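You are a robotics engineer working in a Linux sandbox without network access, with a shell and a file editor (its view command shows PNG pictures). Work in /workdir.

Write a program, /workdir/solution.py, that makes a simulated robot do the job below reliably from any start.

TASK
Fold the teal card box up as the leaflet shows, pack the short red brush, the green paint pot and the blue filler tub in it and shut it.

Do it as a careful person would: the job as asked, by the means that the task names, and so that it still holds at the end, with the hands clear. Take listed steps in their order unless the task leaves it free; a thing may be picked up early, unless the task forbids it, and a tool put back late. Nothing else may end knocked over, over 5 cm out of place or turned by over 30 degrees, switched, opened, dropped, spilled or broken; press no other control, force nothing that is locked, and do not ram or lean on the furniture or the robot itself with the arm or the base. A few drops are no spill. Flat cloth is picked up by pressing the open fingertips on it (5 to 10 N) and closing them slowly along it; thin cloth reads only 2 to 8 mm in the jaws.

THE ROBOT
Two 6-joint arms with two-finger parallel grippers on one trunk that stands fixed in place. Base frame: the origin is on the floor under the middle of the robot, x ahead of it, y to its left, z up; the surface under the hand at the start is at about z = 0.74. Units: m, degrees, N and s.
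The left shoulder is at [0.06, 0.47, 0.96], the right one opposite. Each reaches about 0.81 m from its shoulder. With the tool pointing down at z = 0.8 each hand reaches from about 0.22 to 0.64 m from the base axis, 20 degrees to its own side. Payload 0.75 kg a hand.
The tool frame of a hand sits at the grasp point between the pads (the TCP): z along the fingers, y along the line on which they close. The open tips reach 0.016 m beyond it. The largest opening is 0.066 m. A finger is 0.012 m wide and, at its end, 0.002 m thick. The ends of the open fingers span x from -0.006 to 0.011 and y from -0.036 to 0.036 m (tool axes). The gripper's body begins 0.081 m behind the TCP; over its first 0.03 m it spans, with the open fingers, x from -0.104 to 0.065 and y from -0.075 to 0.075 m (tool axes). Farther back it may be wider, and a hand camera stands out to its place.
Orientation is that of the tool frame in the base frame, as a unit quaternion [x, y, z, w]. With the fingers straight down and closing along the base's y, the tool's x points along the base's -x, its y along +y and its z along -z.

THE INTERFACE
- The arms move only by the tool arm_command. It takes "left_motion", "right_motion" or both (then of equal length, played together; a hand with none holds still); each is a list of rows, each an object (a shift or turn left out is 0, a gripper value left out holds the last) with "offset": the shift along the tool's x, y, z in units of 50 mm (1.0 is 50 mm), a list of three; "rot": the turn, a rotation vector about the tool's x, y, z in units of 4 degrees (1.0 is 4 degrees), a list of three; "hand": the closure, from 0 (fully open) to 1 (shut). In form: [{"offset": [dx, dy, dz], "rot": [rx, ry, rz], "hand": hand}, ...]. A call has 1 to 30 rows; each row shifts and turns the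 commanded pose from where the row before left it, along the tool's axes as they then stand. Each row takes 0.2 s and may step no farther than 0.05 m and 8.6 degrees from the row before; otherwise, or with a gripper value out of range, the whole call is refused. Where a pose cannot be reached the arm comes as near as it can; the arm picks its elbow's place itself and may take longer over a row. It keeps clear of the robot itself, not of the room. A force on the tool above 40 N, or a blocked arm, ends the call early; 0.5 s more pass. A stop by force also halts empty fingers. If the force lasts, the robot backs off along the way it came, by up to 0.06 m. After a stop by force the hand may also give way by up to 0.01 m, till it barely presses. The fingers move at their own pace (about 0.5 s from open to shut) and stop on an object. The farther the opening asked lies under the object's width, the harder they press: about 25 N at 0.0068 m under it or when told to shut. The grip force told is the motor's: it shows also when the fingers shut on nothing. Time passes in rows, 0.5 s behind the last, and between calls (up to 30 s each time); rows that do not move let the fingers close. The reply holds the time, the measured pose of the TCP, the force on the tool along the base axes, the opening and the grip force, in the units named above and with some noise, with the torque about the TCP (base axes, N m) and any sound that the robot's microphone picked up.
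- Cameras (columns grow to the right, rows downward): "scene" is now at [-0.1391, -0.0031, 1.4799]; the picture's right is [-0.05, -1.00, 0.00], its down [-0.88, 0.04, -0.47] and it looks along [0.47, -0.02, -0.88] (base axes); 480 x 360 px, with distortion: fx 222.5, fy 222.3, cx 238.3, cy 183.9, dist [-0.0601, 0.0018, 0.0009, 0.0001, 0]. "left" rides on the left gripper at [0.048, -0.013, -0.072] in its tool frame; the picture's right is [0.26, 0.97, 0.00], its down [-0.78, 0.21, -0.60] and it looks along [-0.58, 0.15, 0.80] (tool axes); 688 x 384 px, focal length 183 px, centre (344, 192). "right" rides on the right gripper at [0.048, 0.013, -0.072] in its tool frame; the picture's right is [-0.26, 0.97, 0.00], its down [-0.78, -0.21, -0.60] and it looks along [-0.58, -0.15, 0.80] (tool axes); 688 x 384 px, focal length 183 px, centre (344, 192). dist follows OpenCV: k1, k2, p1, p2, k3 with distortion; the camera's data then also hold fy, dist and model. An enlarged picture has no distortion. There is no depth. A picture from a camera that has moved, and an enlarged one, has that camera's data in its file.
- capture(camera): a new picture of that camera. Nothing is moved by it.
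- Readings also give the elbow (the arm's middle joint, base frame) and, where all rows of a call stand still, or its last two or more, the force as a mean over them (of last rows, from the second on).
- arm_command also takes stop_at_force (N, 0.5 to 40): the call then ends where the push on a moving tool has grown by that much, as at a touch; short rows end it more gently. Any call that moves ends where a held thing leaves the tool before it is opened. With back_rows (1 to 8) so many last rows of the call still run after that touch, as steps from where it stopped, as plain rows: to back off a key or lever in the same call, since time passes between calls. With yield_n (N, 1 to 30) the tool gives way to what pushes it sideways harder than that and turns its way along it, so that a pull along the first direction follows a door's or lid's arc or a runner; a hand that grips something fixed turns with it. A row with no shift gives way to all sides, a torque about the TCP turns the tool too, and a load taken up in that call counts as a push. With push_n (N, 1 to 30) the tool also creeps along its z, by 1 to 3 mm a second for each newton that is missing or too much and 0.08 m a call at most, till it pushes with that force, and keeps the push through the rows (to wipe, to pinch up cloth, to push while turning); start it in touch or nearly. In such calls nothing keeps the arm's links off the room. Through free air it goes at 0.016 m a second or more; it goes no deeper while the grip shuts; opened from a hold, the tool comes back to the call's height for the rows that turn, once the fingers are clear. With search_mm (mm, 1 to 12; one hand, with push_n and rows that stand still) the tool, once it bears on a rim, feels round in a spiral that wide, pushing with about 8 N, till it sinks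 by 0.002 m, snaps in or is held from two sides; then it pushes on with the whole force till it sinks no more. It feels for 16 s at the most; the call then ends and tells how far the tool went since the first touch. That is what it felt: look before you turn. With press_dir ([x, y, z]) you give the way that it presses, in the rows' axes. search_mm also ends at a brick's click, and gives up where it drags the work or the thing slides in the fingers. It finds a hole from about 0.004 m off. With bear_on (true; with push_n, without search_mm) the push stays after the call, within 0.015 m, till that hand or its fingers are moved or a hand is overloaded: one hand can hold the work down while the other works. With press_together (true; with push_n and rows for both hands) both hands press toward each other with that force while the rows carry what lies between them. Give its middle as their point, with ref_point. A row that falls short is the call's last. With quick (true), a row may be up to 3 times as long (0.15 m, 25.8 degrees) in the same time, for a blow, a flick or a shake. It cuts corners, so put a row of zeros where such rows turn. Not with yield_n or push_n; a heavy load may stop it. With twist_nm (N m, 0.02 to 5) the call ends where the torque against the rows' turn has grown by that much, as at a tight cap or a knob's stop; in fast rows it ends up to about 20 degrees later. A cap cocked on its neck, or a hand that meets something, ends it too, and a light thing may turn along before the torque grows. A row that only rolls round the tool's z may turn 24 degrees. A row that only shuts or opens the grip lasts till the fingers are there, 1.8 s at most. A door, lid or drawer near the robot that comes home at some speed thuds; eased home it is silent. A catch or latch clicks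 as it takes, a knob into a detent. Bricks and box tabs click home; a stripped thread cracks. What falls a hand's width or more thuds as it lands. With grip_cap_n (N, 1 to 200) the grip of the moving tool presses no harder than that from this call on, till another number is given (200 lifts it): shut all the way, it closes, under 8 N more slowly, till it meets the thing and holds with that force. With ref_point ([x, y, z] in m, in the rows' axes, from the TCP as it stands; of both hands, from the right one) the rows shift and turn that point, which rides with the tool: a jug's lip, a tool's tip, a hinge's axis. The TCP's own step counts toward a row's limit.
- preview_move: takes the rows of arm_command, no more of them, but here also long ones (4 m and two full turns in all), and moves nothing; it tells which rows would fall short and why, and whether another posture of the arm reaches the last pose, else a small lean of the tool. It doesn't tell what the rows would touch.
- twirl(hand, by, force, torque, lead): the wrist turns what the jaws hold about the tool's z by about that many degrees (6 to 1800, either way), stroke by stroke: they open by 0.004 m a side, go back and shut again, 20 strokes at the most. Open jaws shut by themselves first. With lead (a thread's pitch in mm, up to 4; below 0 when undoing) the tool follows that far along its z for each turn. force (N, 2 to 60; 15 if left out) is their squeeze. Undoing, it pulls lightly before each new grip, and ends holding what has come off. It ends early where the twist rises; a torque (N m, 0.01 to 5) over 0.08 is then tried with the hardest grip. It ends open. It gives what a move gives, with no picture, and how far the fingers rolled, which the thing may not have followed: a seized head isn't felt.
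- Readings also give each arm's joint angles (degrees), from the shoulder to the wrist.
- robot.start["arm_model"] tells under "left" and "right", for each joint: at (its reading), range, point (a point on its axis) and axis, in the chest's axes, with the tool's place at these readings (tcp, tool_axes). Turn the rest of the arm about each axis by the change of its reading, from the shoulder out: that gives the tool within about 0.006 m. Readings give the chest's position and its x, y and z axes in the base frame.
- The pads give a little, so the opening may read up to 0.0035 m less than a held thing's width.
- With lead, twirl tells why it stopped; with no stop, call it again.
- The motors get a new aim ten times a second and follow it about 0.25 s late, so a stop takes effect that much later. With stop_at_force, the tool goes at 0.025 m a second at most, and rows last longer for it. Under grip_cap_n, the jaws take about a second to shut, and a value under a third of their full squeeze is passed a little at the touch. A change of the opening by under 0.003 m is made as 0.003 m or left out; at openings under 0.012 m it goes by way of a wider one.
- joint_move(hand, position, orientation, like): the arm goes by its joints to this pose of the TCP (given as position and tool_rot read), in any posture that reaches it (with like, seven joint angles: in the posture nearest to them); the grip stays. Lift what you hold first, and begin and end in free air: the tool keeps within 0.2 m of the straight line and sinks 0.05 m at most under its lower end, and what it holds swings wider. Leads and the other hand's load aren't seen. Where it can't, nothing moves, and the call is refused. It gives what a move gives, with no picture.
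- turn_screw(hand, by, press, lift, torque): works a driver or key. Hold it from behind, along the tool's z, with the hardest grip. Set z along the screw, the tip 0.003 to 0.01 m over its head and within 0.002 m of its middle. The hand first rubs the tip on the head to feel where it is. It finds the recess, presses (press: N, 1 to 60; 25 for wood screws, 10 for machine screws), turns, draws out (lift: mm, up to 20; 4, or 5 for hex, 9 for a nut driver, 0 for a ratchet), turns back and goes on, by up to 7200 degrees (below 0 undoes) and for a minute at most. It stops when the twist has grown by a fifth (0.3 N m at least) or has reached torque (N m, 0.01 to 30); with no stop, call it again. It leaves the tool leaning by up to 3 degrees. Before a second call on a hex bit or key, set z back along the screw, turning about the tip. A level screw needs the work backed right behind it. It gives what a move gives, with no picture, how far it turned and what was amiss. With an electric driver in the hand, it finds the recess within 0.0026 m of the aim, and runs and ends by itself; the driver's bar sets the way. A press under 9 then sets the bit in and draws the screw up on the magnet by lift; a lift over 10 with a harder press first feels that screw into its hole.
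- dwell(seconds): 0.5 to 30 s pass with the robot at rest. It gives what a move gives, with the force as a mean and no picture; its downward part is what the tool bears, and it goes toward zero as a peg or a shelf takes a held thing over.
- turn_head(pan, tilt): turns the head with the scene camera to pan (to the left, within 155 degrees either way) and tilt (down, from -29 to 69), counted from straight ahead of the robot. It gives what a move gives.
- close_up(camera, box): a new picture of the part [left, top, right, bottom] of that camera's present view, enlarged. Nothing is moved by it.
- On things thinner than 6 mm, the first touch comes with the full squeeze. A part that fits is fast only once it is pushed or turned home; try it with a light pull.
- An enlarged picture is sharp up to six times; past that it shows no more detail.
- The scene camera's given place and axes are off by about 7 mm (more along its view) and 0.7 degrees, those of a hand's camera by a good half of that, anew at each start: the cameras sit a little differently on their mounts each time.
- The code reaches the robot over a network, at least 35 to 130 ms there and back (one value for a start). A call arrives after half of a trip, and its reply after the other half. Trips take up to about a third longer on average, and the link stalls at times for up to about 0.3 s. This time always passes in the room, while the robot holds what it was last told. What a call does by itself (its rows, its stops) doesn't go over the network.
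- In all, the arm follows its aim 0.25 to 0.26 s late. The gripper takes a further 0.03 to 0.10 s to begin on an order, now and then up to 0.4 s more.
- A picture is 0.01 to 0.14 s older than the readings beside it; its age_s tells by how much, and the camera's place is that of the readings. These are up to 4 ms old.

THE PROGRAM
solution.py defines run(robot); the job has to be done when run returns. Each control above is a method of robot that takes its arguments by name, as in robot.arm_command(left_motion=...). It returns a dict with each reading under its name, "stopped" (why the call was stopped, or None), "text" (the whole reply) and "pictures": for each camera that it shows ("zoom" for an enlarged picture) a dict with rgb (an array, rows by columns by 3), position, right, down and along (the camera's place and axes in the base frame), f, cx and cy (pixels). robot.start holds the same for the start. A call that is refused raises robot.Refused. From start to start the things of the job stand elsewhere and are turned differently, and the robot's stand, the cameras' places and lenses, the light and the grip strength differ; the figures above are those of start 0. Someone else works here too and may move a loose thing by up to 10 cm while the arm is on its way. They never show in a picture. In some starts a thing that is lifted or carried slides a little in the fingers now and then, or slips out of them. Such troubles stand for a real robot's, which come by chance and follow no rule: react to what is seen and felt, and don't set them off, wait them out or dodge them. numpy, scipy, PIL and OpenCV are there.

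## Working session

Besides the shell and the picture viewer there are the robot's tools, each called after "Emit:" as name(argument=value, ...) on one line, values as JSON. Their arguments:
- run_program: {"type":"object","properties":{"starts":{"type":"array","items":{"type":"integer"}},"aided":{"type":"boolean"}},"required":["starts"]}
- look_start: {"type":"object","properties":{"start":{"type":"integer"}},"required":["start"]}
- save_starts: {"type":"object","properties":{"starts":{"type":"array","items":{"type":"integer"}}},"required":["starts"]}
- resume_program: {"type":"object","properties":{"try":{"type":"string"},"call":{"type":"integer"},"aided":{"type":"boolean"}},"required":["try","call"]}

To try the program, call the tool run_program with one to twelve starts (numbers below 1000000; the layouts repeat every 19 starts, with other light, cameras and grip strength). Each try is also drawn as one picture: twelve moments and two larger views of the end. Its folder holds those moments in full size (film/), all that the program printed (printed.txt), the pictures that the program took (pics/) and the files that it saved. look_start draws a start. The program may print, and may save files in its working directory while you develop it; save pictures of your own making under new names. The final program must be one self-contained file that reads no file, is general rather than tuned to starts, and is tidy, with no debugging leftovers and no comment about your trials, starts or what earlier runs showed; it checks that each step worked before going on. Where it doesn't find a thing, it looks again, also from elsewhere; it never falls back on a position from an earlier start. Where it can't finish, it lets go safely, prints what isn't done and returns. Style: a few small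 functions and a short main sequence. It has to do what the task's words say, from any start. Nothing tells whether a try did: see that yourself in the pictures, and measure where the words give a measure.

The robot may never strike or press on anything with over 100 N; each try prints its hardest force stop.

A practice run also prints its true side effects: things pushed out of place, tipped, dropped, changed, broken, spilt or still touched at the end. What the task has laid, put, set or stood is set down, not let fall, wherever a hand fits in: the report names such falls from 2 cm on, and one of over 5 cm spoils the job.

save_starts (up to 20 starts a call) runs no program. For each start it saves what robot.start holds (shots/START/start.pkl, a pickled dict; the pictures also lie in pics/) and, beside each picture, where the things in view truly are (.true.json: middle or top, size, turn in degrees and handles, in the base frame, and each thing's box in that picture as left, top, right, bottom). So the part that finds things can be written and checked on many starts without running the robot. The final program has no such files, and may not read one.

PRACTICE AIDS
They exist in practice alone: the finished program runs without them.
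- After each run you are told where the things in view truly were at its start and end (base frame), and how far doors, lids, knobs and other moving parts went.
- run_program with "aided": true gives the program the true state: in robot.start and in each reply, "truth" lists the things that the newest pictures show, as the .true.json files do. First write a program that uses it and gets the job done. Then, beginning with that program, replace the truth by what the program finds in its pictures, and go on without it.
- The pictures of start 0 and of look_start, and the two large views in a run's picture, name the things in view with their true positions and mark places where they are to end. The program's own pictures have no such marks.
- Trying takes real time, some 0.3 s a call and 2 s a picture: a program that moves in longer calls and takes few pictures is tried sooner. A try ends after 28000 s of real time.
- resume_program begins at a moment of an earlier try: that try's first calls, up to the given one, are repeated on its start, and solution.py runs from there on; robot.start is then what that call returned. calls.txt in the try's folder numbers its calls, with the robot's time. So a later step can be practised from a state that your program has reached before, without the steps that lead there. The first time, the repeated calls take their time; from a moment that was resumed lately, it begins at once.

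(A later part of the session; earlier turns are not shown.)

```bash
cd /workdir && cat src/d_arm.py src/e_look.py
```

```text
# ---------------------------------------------------------------- arms

TIP = pose((2.5, 0, 16))
DOWN = aim((0, 0, 0), -Z, Y)
JOINTS = [0, 1, 3, 4, 5, 6]
STIFFNESS = np.array([1.35, 4.7, 3.5, 0.55, 2.1, 0.4])


class Step:
    """A pose of the fingertips, the opening, the force exerted at a point of the hand, and a twist (N mm)."""

    def __init__(self, T, gap=None, force=(0, 0, 0), at=(0, 0, 0), twist=(0, 0, 0)):
        self.T, self.gap = T, gap
        self.force, self.at, self.twist = np.array([force, at, twist], float)


class Arm:
    """An arm with a model of its soft joints and of how far their readings are off."""

    def __init__(self, robot, name):
        self.robot, self.name, self.side = robot, name, 1 if name == 'left' else -1
        model, chest = robot.start['arm_model'][name], np.array(robot.start['chest position'])
        self.at, self.range = np.array(model['at'])[JOINTS], np.array(model['range'])[JOINTS]
        self.points, self.axes = (np.array(model['point'])[JOINTS] + chest) * 1000, unit(np.array(model['axis'])[JOINTS])
        self.home = pose((model['tcp'] + chest) * 1000, orthonormal(np.array(model['tool_axes']).T)) @ TIP
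        self.error, self.lead, self.views, self.clicks = np.zeros(12), np.zeros(6), [], 0
        self.read(robot.start)
        self.aimed = self.q
        self.lose_command()
        self.mount, self.mount_found, self.gains = inv(self.told) @ Picture(robot.start['pictures'][name]).T, False, 1

    def chain(self, q):
        T, points, axes = np.eye(4), [], []
        for point, axis, angle in zip(self.points, self.axes, q - self.at):
            points.append(apply(T, point))
            axes.append(T[:3, :3] @ axis)
            T = T @ about(point, axis, angle)
        return T @ self.home, np.array(points), np.array(axes)

    def solve(self, T, q):
        for _ in range(40):
            F, points, axes = self.chain(q)
            e = difference(F, T) * [1, 1, 1, 3, 3, 3]
            if np.linalg.norm(e) < 0.02:
                break
            J = np.vstack([np.cross(axes, F[:3, 3] - points).T * np.pi / 180, 3 * axes.T])
            step = np.linalg.solve(J.T @ J + 1e-3 * np.eye(6), J.T @ e)
            q = np.clip(q + step / max(1, abs(step).max() / 20), *self.range.T)
        return q, np.linalg.norm(e)

    def base(self, error):
        return about(np.array([350.0, 0, TABLE]), np.r_[error[9:11], 0], 1) @ pose(error[6:9])

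    def true_pose(self, q, error=None):
        error = self.error if error is None else error
        return self.base(error) @ self.chain(q + error[:6])[0]

    def joints_for(self, T, q):
        q, miss = self.solve(inv(self.base(self.error)) @ T, q + self.error[:6])
        if miss > 1:
            raise Trouble(f'the {self.name} hand cannot reach {T[:3, 3].round()}')
        return q - self.error[:6]

    def posture(self, T):
        """Joints for a pose, with the elbow up and the wrist bent down."""
        swing = -self.side * heading(T[:3, 3] - 216 * T[:3, 2] - self.points[0])
        roll = (swing + self.side * (heading(T[:3, 1]) - 90) + 180) % 360 - 180
        return self.joints_for(T, np.array([swing, 15, 85, 0, 75, roll]))

    def overreach(self, T):
        """How much farther from the shoulder than is good a pose puts the wrist."""
        return max(0, np.linalg.norm(T[:3, 3] - 216 * T[:3, 2] - self.points[1]) - 580)

    def read(self, reply):
        def get(key):
            return np.array(reply[f'{self.name}_{key}'])
        self.told = pose(get('position') * 1000, Rotation.from_quat(get('tool_rot')).as_matrix()) @ TIP
        self.q = self.solve(self.told, get('joint angles')[JOINTS])[0]
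        self.gap, self.grip = get('finger_gap') * 1000, get('grip_force')
        self.clicks += str(reply.get('heard')).count('click')

    def lose_command(self):
        """Estimate the commanded pose, which a stop leaves unknown."""
        self.command, self.drift = self.chain(self.q - 0.85 * self.slack(self.q)[0])[0], np.inf

    @property
    def T(self):
        return self.true_pose(self.q)

    @property
    def goal(self):
        return self.true_pose(self.aimed)

    def slack(self, q):
        """How far each joint sags under the arm's weight, and how far it trails for friction."""
        F, p, axes = self.chain(q)
        hand = F[:3, 3] - 130 * F[:3, 2]

        def lever(j, point):
            return np.cross(point - p[j], -Z) @ axes[j] / 100
        shoulder = 0.8 * lever(1, (p[1] + p[2]) / 2) + 0.8 * lever(1, (p[2] + p[4]) / 2) + lever(1, hand)
        sag = np.array([0, 0.07 + 0.137 * shoulder, 0.4, 0.6 * lever(3, hand), 0.06 + 0.43 * lever(4, hand), 0])
        return sag, np.array([0.33, 0.2 + 0.06 * abs(shoulder), 0.48, 0.25, 0.2, 0.35])

    def command_for(self, step):
        """The pose to ask for, so that the soft joints come to the step's pose and exert its force."""
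        q = self.joints_for(step.T, self.aimed)
        self.lead, self.aimed = np.clip(self.lead + (q - self.aimed) * 12, -1, 1), q
        sag, play = self.slack(q)
        F, points, axes = self.chain(q)
        torque = (np.cross(axes, apply(F, step.at) - points) @ step.force + axes @ step.twist) / 1000
        return self.chain(np.clip(q - sag + play * self.lead + torque / STIFFNESS, *self.range.T))[0]

    def rows_to(self, command, gap, count):
        start, rows = self.command @ inv(TIP), []
        poses = [between(start, command @ inv(TIP), i / count) for i in range(count + 1)]
        for A, B in zip(poses, poses[1:]):
            shift = inv(A) @ B
            rows.append({'offset': list(shift[:3, 3] / 50), 'rot': list(rotvec(shift[:3, :3]) / 4)})
            if gap is not None:
                rows[-1]['hand'] = float(np.clip(1 - gap / 66, 0, 1))
        self.command, self.drift = command, self.drift + count
        return rows

    def follow(self, steps):
        play({self: steps})

    def go(self, *poses, gap=None, step=25):
        poses = [self.goal, *poses]
        self.follow([Step(T, gap) for A, B in zip(poses, poses[1:]) for T in line(A, B, step)])

    def route(self, T, gap=None, height=75):
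        """Up to a height over the table, across by the joints, and down to the pose."""
        def lifted(P):
            return raised(P, max(0, TABLE + height - P[2, 3]))
        up, over = lifted(self.goal), lifted(T)
        start, end = self.joints_for(up, self.aimed), self.posture(over)
        count = int(max(abs(end - start).max() / 7, distance(up, over) / 35)) + 2
        across = [lifted(self.true_pose(q)) for q in np.linspace(start, end, count)[1:]]
        return [Step(P) for P in line(self.goal, up, 20)] + [Step(P, gap) for P in across + line(over, T, 20)]

    def travel(self, T, gap=None, height=75):
        self.follow(self.route(T, gap, height))

    def way_out(self):
        """Stop pressing, open a little, and back out along the fingers."""
        return [Step(self.goal, max(self.gap, 30))] * 3 + [Step(self.goal @ pose(-h * Z)) for h in (4, 12, 25, 45)]

    def withdraw(self):
        self.follow(self.way_out())

    def jump(self, T):
        """Go to a pose by the joints, after which the commanded pose is known again."""
        q = self.posture(T)
        tcp = self.chain(q)[0] @ inv(TIP)
        self.read(self.robot.joint_move(hand=self.name, position=list(tcp[:3, 3] / 1000), like=list(np.insert(q, 2, 0)),
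                                        orientation=list(Rotation.from_matrix(tcp[:3, :3]).as_quat())))
        self.aimed, self.command, self.drift = q, tcp @ TIP, 0

    def picture(self):
        pic = Picture(self.robot.capture(camera=self.name)['pictures'][self.name], self.gains)
        pic.T = self.T @ self.mount
        return pic

    def find_mount(self):
        """Correct the hand camera's colours by the card, and its place by the corners of the fingertips seen against it."""
        data = self.robot.close_up(camera=self.name, box=[244, 110, 444, 222])['pictures']['zoom']
        self.gains = TEAL / np.median(data['rgb'][:, 280:400], (0, 1))
        pic = Picture(data, self.gains)
        dark = np.all([image < share * np.median(image[:, 280:400]) for image, share in ((pic.teal, 0.55), (pic.rgb[..., 1], 0.85))], 0)
        labels = cv2.connectedComponents(cv2.morphologyEx(dark.astype(np.uint8), cv2.MORPH_OPEN, np.ones((3, 3))))[1]
        corners, found = np.array([[x, y * self.gap / 2, 0] for y in (-1, 1) for x in (5, -5)]), []
        for sign in -1, 1:
            column, row = pic.pixel(np.array([0, sign * (self.gap / 2 + 2), -14]), self.mount).astype(int).clip(30)
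            patch = labels[row - 30:row + 30, column - 30:column + 30]
            if not patch.any():
                return
            points = np.argwhere(labels == np.bincount(patch[patch > 0]).argmax())[:, ::-1]
            for across, down in ((1, -0.7), (1, 0.28)) if sign != self.side else ((0.5, -0.8), (1, -0.15)):
                reach = points @ unit([-sign * across, down])
                found.append(points[reach > reach.max() - 0.7].mean(0))
        fit = least_squares(lambda x: (pic.pixel(corners, pose(x) @ self.mount) - found).ravel(), np.zeros(3), loss='soft_l1')
        print(self.name, 'mount', fit.x.round(1), fit.fun.round(1))  #dev
        if abs(fit.fun).max() < 7 and np.linalg.norm(fit.x) < 14:
            self.mount, self.mount_found = pose(fit.x) @ self.mount, True

    def calibrate(self, blank):
        """Learn where the hand truly is from its camera's view of the flat blank."""
        pic = self.picture()
        fit = locate_camera(pic, pic.T, blank, (30, 20, 12, 8, 5, 3, 2, 2))
        if fit:
            spread = np.linalg.inv(fit[1]) * 6 + np.diag([0.4, 0.4, 0.4, 0.15, 0.15, 0.15]) ** 2
            self.views.append((self.q, fit[0], np.linalg.cholesky(np.linalg.inv(spread)).T))
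            before = difference(self.T, fit[0] @ inv(self.mount))  #dev
            self.refit()
            print(self.name, 'view', fit[2], before.round(1), difference(self.T, fit[0] @ inv(self.mount)).round(1))  #dev
        else: print(self.name, 'view FAILED')  #dev

    def refit(self):
        """Fit the joints' errors and the base's to the views, leaving out those that disagree with the rest."""
        prior = np.array([1.5, 1, 1, 2.5, 2.5, 2.5, 10, 10, 10, 0.5, 0.5, 1])

        def miss(error):
            out = [error / prior]
            for q, camera, weight in self.views:
                D = inv(self.true_pose(q, error) @ self.mount) @ camera
                out.append(weight @ np.r_[D[:3, 3], rotvec(D[:3, :3])])
            return np.concatenate(out)
        self.error = least_squares(miss, np.zeros(12), loss='soft_l1', f_scale=2).x
        gaps = [distance(self.true_pose(q) @ self.mount, camera) for q, camera, _ in self.views]
        if max(gaps, default=0) > 7:
            print('DROPPED view', gaps)  #dev
            del self.views[np.argmax(gaps)]
            self.refit()


def play(paths):
    """Take one arm or both through their steps, in time with each other."""
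    arms, before, length = list(paths), [arm.aimed for arm in paths], max(map(len, paths.values()), default=0)
    try:
        todo = [[(arm.command_for(step), step.gap) for arm, step in zip(arms, steps)]
                for steps in zip(*(path + path[-1:] * (length - len(path)) for path in paths.values()))]
    except Trouble:
        for arm, q in zip(arms, before):
            arm.aimed = q
        raise
    while todo:
        rows, done = [], []
        for i, targets in enumerate(todo):
            count = max(len(line(arm.command @ inv(TIP), T @ inv(TIP), 48, 8.4)) for arm, (T, _) in zip(arms, targets))
            if rows and len(rows) + count > 30:
                break
            rows += zip(*(arm.rows_to(T, gap, count) for arm, (T, gap) in zip(arms, targets)))
            done += [i + 1] * count
        reply = arms[0].robot.arm_command(**{f'{arm.name}_motion': list(part) for arm, part in zip(arms, zip(*rows))})
        stop = reply['stopped'] or 'out of reach' * ('out of reach' in reply['text'])
        for arm in arms:
            arm.read(reply)
            if stop:
                arm.lose_command()
        if stop and 'left the tool' not in stop:
            for arm in arms:
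                arm.aimed = arm.q
            raise Trouble(f'a move fell short: {stop}')
        todo = todo[done[int(stop.split()[3]) - 1] - 1 if stop else done[-1]:]

# ---------------------------------------------------------------- the workplace

class Workplace:
    """The two arms, and what the cameras have shown of the table, the box and the things."""

    def __init__(self, robot):
        self.robot, self.L, self.R = robot, Arm(robot, 'left'), Arm(robot, 'right')
        self.box, self.things, self.correction = Box(on_table(400, -100)), things(), np.eye(4)
        self.gains, self.wide, self.near, self.left = white_balance(Picture(robot.start['pictures']['scene'])), None, None, None

    def clear_hands(self):
        rest = {arm: pose((300, arm.side * 420, TABLE + 190)) @ DOWN for arm in (self.L, self.R)}
        away = [arm for arm in rest if distance(arm.goal, rest[arm]) > 30]
        with suppress(Trouble):
            play({arm: arm.way_out() for arm in away if arm.goal[2, 3] < TABLE + 45 or self.box.angle['lid'] > 20})
        with suppress(Trouble):
            play({arm: arm.route(rest[arm], height=120) for arm in away})
        if self.L.drift + self.R.drift > 300:
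            for arm in rest:
                arm.jump(rest[arm])

    def ensure(self, what, act, done, tries=5):
        """Do a step, take the hands away and check it; try again if it didn't come off."""
        for _ in range(tries):
            try:
                act()
            except (Trouble, self.robot.Refused) as trouble:
                print(f'{what}: {trouble}')
            with suppress(Trouble, self.robot.Refused):
                self.clear_hands()
                if done():
                    return
        raise Trouble(what)

    def view(self, points, margin):
        """An enlarged picture of the part of the scene that holds the points."""
        p = self.wide.pixel(points)
        middle, half = (p.max(0) + p.min(0)) / 2, max((np.ptp(p, axis=0) + 2 * margin) / [8, 6]) * np.array([4, 3])
        corners = np.clip([middle - half, middle + half], 0, self.wide.teal.shape[::-1])
        reply = self.robot.close_up(camera='scene', box=[int(c) for c in corners.ravel()])
        return Picture(reply['pictures']['zoom'], self.gains, self.correction)

    def survey(self):
        for pan, tilt in (0, 58), (-25, 58), (25, 58), (0, 42):
            self.robot.turn_head(pan=pan, tilt=tilt)
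            self.wide = Picture(self.robot.capture(camera='scene')['pictures']['scene'], self.gains, self.correction)
            if locate_box(self.wide, self.box, 300, 180):
                return
        raise Trouble('finding the box')

    def look(self, reach=120):
        """See where the box is now, within a reach of where it should be."""
        for margin in 12, 40, 12:
            before, pic = self.box.T, self.view(np.vstack(self.box.outlines(self.wide.T[:3, 3])), margin)
            if locate_box(pic, self.box, reach, reach // 4) and distance(before, self.box.T) < 40:
                self.seen(before)  #dev
                return pic
        raise Trouble('seeing the box')

    def inspect(self, *names):
        """Find the box with the hands clear and measure some creases; returns the first one's angle."""
        try:
            pic = self.look()
        except Trouble:
            self.survey()
            pic = self.look()
        for name in names:
            measure(pic, self.box, name, np.arange(-51 if 'ear' in name.split() else 0, self.box.angle[name] + 40, 3))
        locate_box(pic, self.box, 12, 3)
        for name in names:
            measure(pic, self.box, name, self.box.angle[name] + np.arange(-6, 7), 0)
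        self.measured(names)  #dev
        return self.box.angle[names[0]]

    def find(self, *wanted):
        """Look for things with the head's camera and, if need be, with the left hand's from several places."""
        pic = self.view([(self.near + x, y, TABLE) for x in (0, 400) for y in (-130, self.left)], 8)
        for thing in wanted:
            T = thing.find(pic, (self.near + 100, 170), 300)
            for y in 300, 150, 0:
                if T is None:
                    self.L.travel(pose((self.near + 80, y, TABLE + 200)) @ DOWN, 66, height=200)
                    T = thing.find(self.L.picture(), (self.near + 100, 170), 300)
            self.clear_hands()
            if T is None:
                raise Trouble(f'finding the {thing.name}')
            thing.T = T
            self.found(thing)  #dev

    def get_bearings(self):
        """Find the box and the table's edges, and level the head's camera by the flat blank."""
        self.clear_hands()
        self.survey()
        pic = self.look()
        fit = locate_camera(pic, pic.T, self.box, (5, 3, 2, 2))
        if fit:
            self.correction = inv(pic.T) @ fit[0]
            self.wide.T = self.wide.T @ self.correction
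        self.near, self.left = table_edges(self.wide)
        print('correction', difference(np.eye(4), self.correction), 'edges', self.near, self.left)  #dev

    def recentre(self):
        """Shift the frame of the head's camera onto the robot's, by what both arms make of the difference."""
        shift = pose((*-(self.L.error[6:8] + self.R.error[6:8]) / 2, 0))
        self.correction = self.correction @ inv(self.wide.T) @ shift @ self.wide.T
        self.wide.T, self.box.T = shift @ self.wide.T, shift @ self.box.T
        self.near, self.left = self.near + shift[0, 3], self.left + shift[1, 3]
        self.gauge = self.gauge if self.gauge is None else self.gauge @ inv(shift)  #dev
        print('recentred', shift[:2, 3], 'edges', self.near, self.left, self.gauge is None or apply(self.gauge, (370, 0, 740)) - (370, 0, 740))  #dev
        for arm in self.L, self.R:
            arm.views = [(q, shift @ camera, weight) for q, camera, weight in arm.views]
            arm.refit()

    def calibrate(self, views, enough):
        """Hold each hand over the flat blank in several postures, until it has enough good views."""
        for arm in self.R, self.L:
            for u, v, z, lean, nod, yaw in views:
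                T = pose(apply(self.box.T, (u, arm.side * v, z)), turn((-arm.side * lean, -nod, 0), 1) @ turn(Z, yaw)) @ DOWN
                while arm.overreach(T):
                    T = pose(10 * unit(arm.points[1] - T[:3, 3]) * [1, 1, 0]) @ T
                arm.travel(T, 66, height=90)
                self.look()
                if not arm.mount_found:
                    arm.find_mount()
                arm.calibrate(self.box)
                if len(arm.views) >= enough:
                    break
            print(arm.name, 'error', arm.error)  #dev
            self.clear_hands()
        self.recentre()
```

```bash
cd /workdir && cat src/a_geo.py src/b_box.py src/c_vis.py; cat mk bi sm sub.py
```

```text
from contextlib import suppress
from itertools import cycle

import cv2
import numpy as np
from scipy.ndimage import map_coordinates
from scipy.optimize import least_squares
from scipy.spatial import ConvexHull
from scipy.spatial.transform import Rotation


class Trouble(Exception):
    """A move or a step did not come off."""


# ---------------------------------------------------------------- geometry (mm, degrees)

TABLE = 740.0
X, Y, Z = np.eye(3)


def cos(degrees):
    return np.cos(np.radians(degrees))


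def sin(degrees):
    return np.sin(np.radians(degrees))


def unit(v):
    return np.asarray(v, float) / np.linalg.norm(v, axis=-1, keepdims=True)


def heading(v):
    return np.degrees(np.arctan2(v[1], v[0]))


def turn(axis, degrees):
    return Rotation.from_rotvec(np.asarray(axis, float) * np.radians(degrees)).as_matrix()


def rotvec(R):
    return Rotation.from_matrix(R).as_rotvec(degrees=True)


def orthonormal(R):
    U, _, V = np.linalg.svd(R)
    return U @ V


def pose(p=(0, 0, 0), R=np.eye(3)):
    T = np.eye(4)
    T[:3, :3], T[:3, 3] = R, p
    return T


def on_table(x, y, yaw=0):
    return pose((x, y, TABLE), turn(Z, yaw))


def about(point, axis, degrees):
    R = turn(axis, degrees)
    return pose(point - R @ np.asarray(point, float), R)


def aim(p, fingers, closing):
    z = unit(fingers)
    y = unit(closing - z * (z @ closing))
    return pose(p, np.array([np.cross(y, z), y, z]).T)


def inv(T):
    return pose(-T[:3, :3].T @ T[:3, 3], T[:3, :3].T)


def apply(T, P):
    return np.asarray(P, float) @ T[:3, :3].T + T[:3, 3]


def nudge(x):
    return pose(x[:3], turn(x[3:6], 1))


def raised(T, height):
    return pose(height * Z) @ T


def difference(A, B):
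    return np.r_[B[:3, 3] - A[:3, 3], rotvec(B[:3, :3] @ A[:3, :3].T)]


def distance(A, B):
    return np.linalg.norm(B[:3, 3] - A[:3, 3])


def between(A, B, t):
    d = difference(A, B) * t
    return pose(A[:3, 3] + d[:3], turn(d[3:], 1) @ A[:3, :3])


def line(A, B, step, swing=6):
    n = int(max(distance(A, B) / step, np.linalg.norm(difference(A, B)[3:]) / swing)) + 1
    return [between(A, B, (i + 1) / n) for i in range(n)]


def keyed(*keys):
    """Rows of numbers running evenly from key to key; each key but the first begins with its count of rows."""
    rows = [np.array(keys[0], float)]
    for count, *key in keys[1:]:
        rows += list(np.linspace(rows[-1], key, count + 1)[1:])
    return rows


# ---------------------------------------------------------------- the box

CARD = 2.8
FAR, NEAR = 'far', 'near'


def panels():
    """Each panel's parent, a point on its crease, the way it extends from there, and its outline in the flat blank."""
    def mirrored(half):
        return half + [(-u, v) for u, v in half[::-1]]

    table = {
        'base': (None, None, None, mirrored([(86.5, 86.5), (86.5, -86.5)])),
        'front wall': ('base', (0, 86.5), (0, 1), mirrored([(88, 131.8), (88, 86.5)])),
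        'wall top': ('front wall', (0, 131.8), (0, 1), mirrored([(84, 138.5), (84, 131.8)])),
        'inner wall': ('wall top', (0, 138.5), (0, 1), mirrored(
            [(29.5, 183.5), (31, 186.5), (63.5, 186.5), (65, 183.5), (81.3, 183.5), (84, 138.5)])),
        'back wall': ('base', (0, -86.5), (0, -1), mirrored([(86, -86.5), (86, -131.4)])),
        'lid': ('back wall', (0, -131.4), (0, -1), mirrored([(82.2, -131.4), (82.2, -295)])),
        'flap': ('lid', (0, -295), (0, -1), mirrored([(77, -295), (65.2, -331.5)]))}
    for where, s in (FAR, 1), (NEAR, -1):
        for name, parent, (u, v), (du, dv), outline in [
                ('side', 'base', (86.5, 0), (1, 0), [(86.5, 85), (131.7, 85), (131.7, -84.5), (86.5, -84.5)]),
                ('front ear', f'{where} side', (86.5, 83.3), (0, 1),
                 [(89.5, 144), (120, 144), (130, 124), (130, 83.3), (89.5, 83.3)]),
                ('back ear', f'{where} side', (86.5, -83), (0, -1),
                 [(89.5, -83), (130, -83), (130, -117), (120, -136), (89.5, -136)]),
                ('wing', 'lid', (81.9, -213), (1, 0),
                 [(81.9, -138), (95, -143.5), (105, -156), (118.6, -179), (118.6, -274), (81.9, -288)])]:
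            table[f'{where} {name}'] = parent, (s * u, v), (s * du, dv), [(s * a, b) for a, b in outline][::s]
    return table


PANELS = panels()
SLOTS = [[(30, 83.3), (30, 79), (65.5, 79), (65.5, 83.3)][::-1], [(-30, 83.3), (-30, 79), (-65.5, 79), (-65.5, 83.3)]]


def rim(outline, hole=False):
    """Points along an outline of the flat blank, each with the direction that leads off the card."""
    corners, points = np.array(outline, float), []
    sense = np.sign(cv2.contourArea(corners.astype(np.float32), True)) * (-1 if hole else 1)
    for a, b in zip(corners, np.roll(corners, -1, 0)):
        t = unit(b - a)
        points += [[*(a + t * s), 0, sense * t[1], -sense * t[0], 0] for s in np.arange(3, np.linalg.norm(b - a) - 2.9, 3)]
    return np.array(points)


RIMS = {name: rim(panel[3]) for name, panel in PANELS.items()}
RIMS['base'] = np.vstack([rim(slot, True) for slot in SLOTS])
HULLS = {name: ConvexHull(panel[3]).equations for name, panel in PANELS.items()}


def family(name):
    return [name] + [member for child, panel in PANELS.items() if panel[0] == name for member in family(child)]


def extent(name):
    """How far a panel reaches from its crease."""
    _, point, way, outline = PANELS[name]
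    return ((np.array(outline) - point) @ way).max()


class Box:
    """Where the box stands and how far each crease is bent."""

    def __init__(self, T):
        self.T, self.angle = T, dict.fromkeys(list(PANELS)[1:], 0.0)

    def is_at(self, T, reach, swing):
        return distance(self.T, T) < reach and abs(difference(self.T, T)[5]) < swing

    @staticmethod
    def flat_crease(name):
        _, point, way, _ = PANELS[name]
        return pose((*point, CARD / 2), np.array([[*way, 0], [-way[1], way[0], 0], Z]).T)

    def crease(self, name):
        """Frame on the crease: x toward the unbent panel, z to the inside of the box."""
        return self.panel(PANELS[name][0]) @ self.flat_crease(name)

    def panel(self, name):
        if name == 'base':
            return self.T
        return self.crease(name) @ pose(R=turn(-Y, self.angle[name])) @ inv(self.flat_crease(name))

    def face(self, name, eye):
        """The frame of that face of a panel which is turned to the eye."""
        T = self.panel(name)
        return T @ pose(CARD * (apply(inv(T), eye)[2] > 0) * Z)

    def outlines(self, eye):
        return [apply(self.face(name, eye), [(u, v, 0) for u, v in panel[3]]) for name, panel in PANELS.items()]

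    def covers(self, eye, P, own):
        """Whether a panel other than a point's own lies between the eye and the point."""
        hit = np.zeros(len(P), bool)
        for name, hull in HULLS.items():
            back = inv(self.panel(name))
            start, ends = apply(back, eye) - CARD / 2 * Z, apply(back, P) - CARD / 2 * Z
            share = start[2] / (start[2] - ends[:, 2] + 1e-9)
            through = (start + share[:, None] * (ends - start))[:, :2]
            hit |= (own != name) & (share > 0) & (share < 1) & ((through @ hull[:, :2].T + hull[:, 2]).max(1) < 0)
        return hit

    def edges(self, eye, names=tuple(PANELS), cut=False):
        """Visible points where the teal faces end, or on the brown cut, with the ways off the card and along it."""
        parts, own = [], []
        for name in names:
            T, points = self.panel(name) @ pose(CARD / 2 * Z) if cut else self.face(name, eye), RIMS[name]
            parts.append([apply(T, points[:, :3]), points[:, 3:] @ T[:3, :3].T, np.cross(points[:, 3:], Z) @ T[:3, :3].T])
            own += [name] * len(points)
        edges = np.concatenate(parts, 1)
        return edges[:, ~self.covers(eye, edges[0], np.array(own))]

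# ---------------------------------------------------------------- pictures

TEAL = np.array([83, 155, 167])


def tint(rgb):
    teal = rgb[..., 1:].mean(-1) - rgb[..., 0]
    return teal / (teal + 2 * rgb[..., 0] + 20)


class Picture:
    def __init__(self, data, gains=1, correction=np.eye(4)):
        axes = orthonormal(np.array([data['right'], data['down'], data['along']]).T)
        self.T = pose(np.array(data['position']) * 1000, axes) @ correction
        self.f = np.array([data['f'], data.get('fy', data['f'])])
        self.c = np.array([data['cx'], data['cy']]) - 0.5
        self.k = data.get('dist', [0, 0])
        self.rgb = cv2.GaussianBlur(data['rgb'].astype(np.float32), (0, 0), 0.8) * np.float32(gains)
        self.teal = self.rgb[..., 1:].mean(-1) - self.rgb[..., 0]
        self.tint = tint(self.rgb)

    def pixel(self, P, T=None):
        P = apply(inv(self.T if T is None else T), P)
        x = P[..., :2] / np.maximum(P[..., 2:], 1)
        r = np.minimum((x ** 2).sum(-1, keepdims=True), 3)
        return x * (1 + self.k[0] * r + self.k[1] * r * r) * self.f + self.c

    def inside(self, p, margin=4):
        h, w = self.teal.shape
        return (p[..., 0] > margin) & (p[..., 0] < w - 1 - margin) & (p[..., 1] > margin) & (p[..., 1] < h - 1 - margin)

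    def across(self, edges, T=None):
        """Pixels of edge points, and the unit steps in the picture that lead off the card."""
        P, off, along = edges
        p = self.pixel(P, T)
        t = unit(self.pixel(P + along, T) - p + 1e-9)
        n = np.stack([-t[:, 1], t[:, 0]], 1)
        return p, n * np.sign(((self.pixel(P + off, T) - p) * n).sum(1))[:, None]


def sample(image, p):
    return map_coordinates(image, [p[..., 1], p[..., 0]], order=1, mode='nearest')


def teal_ends(pic, T, edges, reach):
    """For each edge point, the place within reach (pixels) where the teal ends most sharply."""
    p, n = pic.across(edges, T)
    s = np.arange(-reach - 2, reach + 2.1, 0.5)
    path = p[:, None] + s[:, None] * n[:, None]
    teal, hue = sample(pic.teal, path), sample(pic.tint, path)
    drop = (teal[:, :-4] - teal[:, 4:]) * (hue[:, :-4] > 0.16)
    i, k = np.arange(len(p)), drop.argmax(1).clip(1, len(s) - 6)
    a, b, c = drop[i, k - 1], drop[i, k], drop[i, k + 1]
    off = s[k + 2] + 0.25 * (a - c) / np.minimum(a - 2 * b + c, -1e-6)
    ok = pic.inside(p) & (apply(inv(T), edges[0])[:, 2] > 30) & (abs(off) < reach + 0.5)
    ok &= (b > 8) & (hue[i, k] - hue[i, k + 4] > 0.08)
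    if reach > 5:
        ok &= sample(pic.tint, p + (off + 5)[:, None] * n) < 0.1
    return ok, p + off[:, None] * n, n


def fit_edges(pic, camera, count, edges, reaches):
    """The numbers x for which camera(x) sees the edges where the picture has them, their information, and the hits."""
    x = np.zeros(count)
    for reach in reaches:
        ok, found, n = teal_ends(pic, camera(x), edges, reach)
        if ok.sum() < 25:
            return None

        def miss(x):
            return ((pic.pixel(edges[0, ok], camera(x)) - found[ok]) * n[ok]).sum(1)
        for _ in range(4):
            r = miss(x)
            J = np.stack([(miss(x + e * 0.01) - r) / 0.01 for e in np.eye(count)], 1)
            w = 1 / (1 + (r / (reach / 5 + 0.1)) ** 2)
            information = J.T @ (J * w[:, None])
            x = x - np.linalg.solve(information + np.eye(count) * reach * 0.01, J.T @ (w * r))
    return x, information, abs(r) < 1


def locate_camera(pic, T, blank, reaches):
    """The camera's pose and its information matrix from a view of the flat blank, starting at a guess T."""
    edges = blank.edges(T[:3, 3])
    edges = edges[:, ~blank.covers(T[:3, 3], edges[0] + 3 * edges[1] - 2 * Z, '') | (abs(apply(inv(blank.T), edges[0])[:, 1] - 81) < 3)]
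    fit = fit_edges(pic, lambda x: T @ nudge(x), 6, edges, reaches)
    return (T @ nudge(fit[0]), fit[1], fit[2].sum()) if fit and fit[2].mean() > 0.75 and fit[2].sum() > 115 else None


def plan(pic, centre, half, height=0, step=3):
    """A picture laid onto a level plane: the points of a square grid, and their colours."""
    ticks = np.arange(-(half // step), half // step + 1) * step
    points = np.stack(np.broadcast_arrays(centre[0] + ticks[:, None], centre[1] + ticks, TABLE + height), -1)
    return points, cv2.remap(pic.rgb, pic.pixel(points).astype(np.float32), None, cv2.INTER_LINEAR)


def white_balance(pic):
    """The gains that give the card, which is the least red of all that is large on the table, its own colour."""
    rgb = plan(pic, (400, -130), 250)[1].reshape(-1, 3)
    rgb = rgb[rgb[:, 1] > 0.45 * np.percentile(rgb[:, 1], 90)]
    return TEAL / np.median(rgb[tint(rgb) > np.percentile(tint(rgb), 95) - 0.08], 0)


def bare(rgb):
    """Where the light wood of the table shows."""
    light = 3 * rgb[..., 1] - 2 * rgb[..., 2]
    return (light > 0.7 * np.percentile(light[rgb[..., 1] > 0], 85)) & (tint(rgb) < 0.1)


def card_or_table(rgb):
    """1 for card, -1 for table, and next to nothing for what may hide either."""
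    return np.clip((tint(rgb) - 0.1) / 0.1, -0.1, 1) - 0.9 * bare(rgb).astype(np.float32)


def fill(shape, polygons):
    mask = np.zeros(shape, np.float32)
    for polygon in polygons:
        cv2.fillPoly(mask, [np.round(polygon * 16).astype(np.int32)], 1, shift=4)
    return mask


def search_box(pic, box, reach, turns):
    """The pose within reach and turns of the expected one at which the box's silhouette covers the most card."""
    step, half, eye, expected = 4, 380, pic.T[:3, 3], box.T
    points, rgb = plan(pic, expected[:3, 3], half + reach, 0, step)
    evidence, middle, best = card_or_table(rgb), points[half // step:-(half // step), half // step:-(half // step)], None
    for degrees in turns:
        box.T = expected @ pose(R=turn(Z, degrees))
        shadows = [eye + (P - eye) * (TABLE - eye[2]) / (P[:, 2:] - eye[2]) for P in box.outlines(eye)]
        template = fill((2 * half // step + 1,) * 2, [(P - expected[:3, 3] + half)[:, 1::-1] / step for P in shadows])
        scores = cv2.matchTemplate(evidence, template, cv2.TM_CCORR) / template.sum()
        if best is None or scores.max() > best[0]:
            best = scores.max(), pose(middle.reshape(-1, 3)[scores.argmax()], box.T[:3, :3])
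    box.T = expected
    return best[1]


def refine_box(pic, box, guess):
    """How many edge points agree with the picture, and at which pose near a guess they do."""
    def moved(x):
        return guess @ nudge([x[0], x[1], 0, 0, 0, x[2]])
    expected, box.T = box.T, guess
    edges, box.T = box.edges(pic.T[:3, 3]), expected
    fit = fit_edges(pic, lambda x: guess @ inv(moved(x)) @ pic.T, 3, edges, (7, 5, 3, 2, 2))
    return (fit[2].sum(), moved(fit[0])) if fit else (0, guess)


def locate_box(pic, box, reach, swing):
    """Put the box where the picture shows it, within a reach and swing of where it was; False if it doesn't show."""
    coarse = search_box(pic, box, reach, range(-swing, swing + 1, 3))
    near, *far = (refine_box(pic, box, guess) for guess in [box.T] + [coarse @ pose(v * Y) for v in (0, -6, 6)])
    hits, T = max([near] + [fit for fit in far if 0.95 * fit[0] > near[0]], key=lambda fit: fit[0])
    if hits >= 60:
        box.T = T
    return hits >= 60


def measure(pic, box, name, angles, margin=15):
    """Set a crease to the angle at which silhouette and cut edges fit best, if that beats the expected one by a margin."""
    eye, evidence = pic.T[:3, 3], card_or_table(pic.rgb)
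    lines = np.clip(cv2.morphologyEx(pic.tint, cv2.MORPH_BLACKHAT, np.ones((7, 7))) / 0.15 - 0.25, -0.25, 1)
    scale = (pic.f[0] / np.linalg.norm(box.T[:3, 3] - eye)) ** 2
    angles, scores = [box.angle[name], *angles], []
    for box.angle[name] in angles:
        P, off, _ = box.edges(eye, family(name), cut=True)
        facing = np.clip((unit(eye - P) * off).sum(1), 0, 1)
        covered = (evidence * fill(evidence.shape, [pic.pixel(P) for P in box.outlines(eye)])).sum() / scale
        scores.append(covered + 16 * facing @ sample(lines, pic.pixel(P)))
    scores[0] += margin
    box.angle[name] = angles[np.argmax(scores)]


def table_edges(pic):
    """How near to the robot and how far to its left the table is seen to reach."""
    points, rgb = plan(pic, (400, 280), 220)
    x, y, wood = points[:, 0, 0], points[0, :, 1], bare(rgb) | (tint(rgb) > 0.2)
    near = x[np.argmax(wood[:, y < 260].mean(1) > 0.5)] + 8
    return near, y[wood[(x > near) & (x < near + 200)].mean(0) > 0.4].max() - 5


# ---------------------------------------------------------------- the things to pack

def blobs(image, least):
    """The masks of the patches that stand out at one of several levels and have at least so many pixels."""
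    for level in 0.3, 0.5, 0.7:
        mask = cv2.morphologyEx((image > level).astype(np.uint8), cv2.MORPH_OPEN, np.ones((5, 5)))
        _, labels, stats, _ = cv2.connectedComponentsWithStats(mask)
        for label in 1 + np.flatnonzero(stats[1:, cv2.CC_STAT_AREA] > least):
            yield labels == label


class Thing:
    """One of the things to pack: its size, the colour that marks it and its place in the box."""

    def __init__(self, name, length, width, height, place, colour):
        self.name, self.length, self.width, self.height, self.place, self.colour = name, length, width, height, place, colour
        self.long, self.opening, self.T, self.set_down = length > width, min(width + 22, 66), None, False

    def hold(self, nod):
        """The pose of the fingertips that hold it, in its own frame."""
        return pose((12 if self.long else 16) * Z, turn(-Y, nod)) @ DOWN @ pose(8 * Z)

    def spine(self, T):
        """Points whose circles of the thing's width make up its outline."""
        return apply(T, np.outer(np.linspace(-0.5, 0.5, 7) * (self.length - self.width), X))[:, :2]

    def low_parts(self, T, nod=0):
        """Where the open fingers come down beside it and, with a hand that leans far, the hand's camera."""
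        return apply(T, [(x, s * (self.opening / 2 + 3), 0) for s in (-1, 1) for x in (0, -90 * (nod > 30))])[:, None, :2]

    def find(self, pic, around, half):
        """Where in a square the thing stands, judged by its coloured lid or handle; None if that isn't seen."""
        step, long = 1.5, self.long
        points, rgb = plan(pic, around, half, self.height - 5, step)
        member = np.clip(self.colour(*np.moveaxis(np.log(rgb + 8), -1, 0)), 0, 1)
        wanted, found = np.array([19, 60] if long else [self.width] * 2), []
        for blob in blobs(member, 600 / step ** 2):
            spread, axes = np.linalg.eigh(np.cov(points[blob][:, :2].T))
            misfit = abs(np.log(np.sqrt(spread * (12 if long else 16)) / wanted)).max()
            found.append((misfit - member[blob].mean() / 3, points[blob].mean(0), heading(axes[:, 1]) * long))
        if not found or min(f[0] for f in found) > 0.15:
            return None
        _, middle, yaw = min(found, key=lambda f: f[0])
        if not long:
            return on_table(*middle[:2])
        ways = [on_table(*middle[:2], yaw + flip) for flip in (0, 180)]
        return max(ways, key=lambda T: self.ferrule(pic, T)) @ pose(27 * X)

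    @staticmethod
    def ferrule(pic, T):
        """How clearly a grey strip beyond the handle's end stands out from its surroundings, and is no other thing."""
        def strip(image, y):
            return sample(image, pic.pixel(apply(T, [(x, y, 11) for x in range(38, 84, 2)])))
        red, green, blue = np.moveaxis(np.log(pic.rgb + 8), -1, 0)
        contrast = np.minimum(*(abs(strip(blue - red, 0) - strip(blue - red, y)) for y in (-24, 24)))
        coloured = strip(green - red, 0) > 0.15
        return contrast[:8] @ ~coloured[:8] - 0.1 * coloured.sum()


def things():
    return [Thing('red brush', 119, 24, 17, (0, -42), lambda r, g, b: (r - np.maximum(g, b)) / 0.4 - 2 * abs(g - b)),
            Thing('blue tub', 50, 50, 28, (36, 16), lambda r, g, b: np.minimum(b - g - 0.12, g - r) / 0.25),
            Thing('green pot', 42, 42, 34, (-36, 16),
                  lambda r, g, b: np.min([g - r - 0.03, 0.42 - (g - r), 2 * (g - b) + 0.08, g - 4.3], 0) / 0.18)]


#!/usr/bin/env python3
# mk STOP [runprefix stage]  |  mk final
import sys,glob,base64,zlib,pickle,py_compile,re
files=sorted(glob.glob('/workdir/src/*.py'))
if sys.argv[1]=='final':
    s=''.join(l for f in files if 'x_dev' not in f for l in open(f) if not l.rstrip().endswith('#dev')); s=re.sub(r'\n{4,}','\n\n\n',s)
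else:
    s=''.join(open(f).read() for f in files); r=None
    if len(sys.argv)>2:
        f=sorted(glob.glob(f'/workdir/runs/{sys.argv[2]}*/ck_{sys.argv[3]}.pkl'))[-1]; b=open(f,'rb').read(); r=base64.b64encode(zlib.compress(b)).decode(); print(f.split('/')[-2],'call',pickle.loads(b)['n'])
    s+=f'\nSTOP={int(sys.argv[1])}\nRESUME={r!r}\n'
open('/workdir/solution.py','w').write(s); py_compile.compile('/workdir/solution.py',doraise=True)
#!/bin/bash
for d in runs/$1_*; do echo -n "${d:9}: "; awk '/== [0-9]+ fold/{printf " |%s:", $2} /\. held/{match($0,/(fS|nS|fW|nW|FL)=-?[0-9]+/); printf " %s", substr($0,RSTART+3,RLENGTH-3)} /^STOPPED.*force/{printf " S"} /^ALL DONE/{printf " DONE"}' $d/out.txt; echo; done
#!/bin/bash
# sm RUN : short summary of every start of a run
for d in runs/${1}_*; do echo "#### $d"; grep -v "^  File\|^    [a-z~^]\|^Traceback\|held thing left\|^TEXT\|view\|error\|mount\|\] \. \|^hand sees.*\[.*\] yaw\|^span\|^correction\|^recentred\|aside t\|~~~\|^end t" $d/out.txt | cut -c1-110 | awk '/^== /{printf "\n%s(%s) ",$2,$NF; next} /measured/{sub(/ at .*/,""); sub(/.*measured /,""); printf "%s; ",$0; next} {printf "\n    %s\n",$0}' | grep -v '^$' | tr '\n' ' ' | sed -E 's/ {4,}/\n    /g'; echo; done
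def sub(p,*pairs):
    p='/workdir/src/'+p+'.py'; s=open(p).read()
    for a,b in pairs:
        assert s.count(a)==1,(s.count(a),a); s=s.replace(a,b)
    open(p,'w').write(s)
def cut(p,a,b,new):
    p='/workdir/src/'+p+'.py'; s=open(p).read(); assert s.count(a)==1,a; i=s.index(a); j=s.index(b,i); open(p,'w').write(s[:i]+new+s[j:])
```

```bash
cd /workdir && tail -25 runs/065_start142/out.txt | cut -c1-330; echo; grep -n "STOPPED\|TEXT" runs/065_start150/out.txt | cut -c1-260 | tail -20
```

```text
[417] . gripped box [346.4 125.7   0.1] [-0.1  0.   0.3] F=90 | gap 8.4 err [-0.8 -1.4 -1. ] F [-3.  4.  8.]
pin height -0.0
[425] . pinned box [375.8 104.1   0.2] [ 0.1 -0.1  1.3]  | gap 58.4 err [-4.5 -2.5  1.5] F [ -1.   3. -19.]
TEXT 427 left hand out of reach, approached as far as the arm can: row 18 (row 18: the arm would meet the other arm; short by 0.005 m and 0.0 degrees)
folding the near wing up: a move fell short: out of reach
TEXT 428 right hand out of reach, approached as far as the arm can: row 1 (row 1: the arm would meet the other arm; short by 0.004 m and 0.0 degrees)
TEXT 429 left hand out of reach, approached as far as the arm can: row 1 (row 1: the arm would meet the other arm; short by 0.014 m and 0.0 degrees)
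Traceback (most recent call last):
  File "solution.py", line 1565, in run
    try: work(d); print('ALL DONE',d.state())
         ~~~~^^^
  File "solution.py", line 1455, in work
    job.fold(name)
    ~~~~~~~~^^^^^^
  File "solution.py", line 1364, in fold
    self.ensure(f'folding the {name} up', act, done, 9)
    ~~~~~~~~~~~^^^^^^^^^^^^^^^^^^^^^^^^^^^^^^^^^^^^^^^^
  File "solution.py", line 1532, in ensure
    try: Job.ensure(s,what,act,done,min(tries,TRIES+2*(tries>5)))
         ~~~~~~~~~~^^^^^^^^^^^^^^^^^^^^^^^^^^^^^^^^^^^^^^^^^^^^^^
  File "solution.py", line 751, in ensure
    raise Trouble(what)
<run_path>.Trouble: folding the near wing up

end t 871.1 calls 429

90:STOPPED 214 stopped in row 22 (left hand): the held thing left the tool; the commanded pose is now the measured one
91:TEXT 214 stopped in row 22 (left hand): the held thing left the tool; the commanded pose is now the measured one
95:TEXT 218 heard: click, click
126:STOPPED 308 stopped in row 18 (left hand): the arm was blocked (hand on something outside); the commanded pose is now the measured one
127:TEXT 308 stopped in row 18 (left hand): the arm was blocked (hand on something outside); the commanded pose is now the measured one
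149:TEXT 376 left hand out of reach, approached as far as the arm can: row 17 (row 17: the arm would meet the other arm; short by 0.004 m and 0.0 degrees)
151:STOPPED 377 stopped in row 2 (left hand): the arm was blocked (hand on something outside); the commanded pose is now the measured one
152:TEXT 377 stopped in row 2 (left hand): the arm was blocked (hand on something outside); the commanded pose is now the measured one
157:TEXT 393 left hand out of reach, approached as far as the arm can: row 17 (row 17: the arm would meet the other arm; short by 0.007 m and 1.0 degrees)
```

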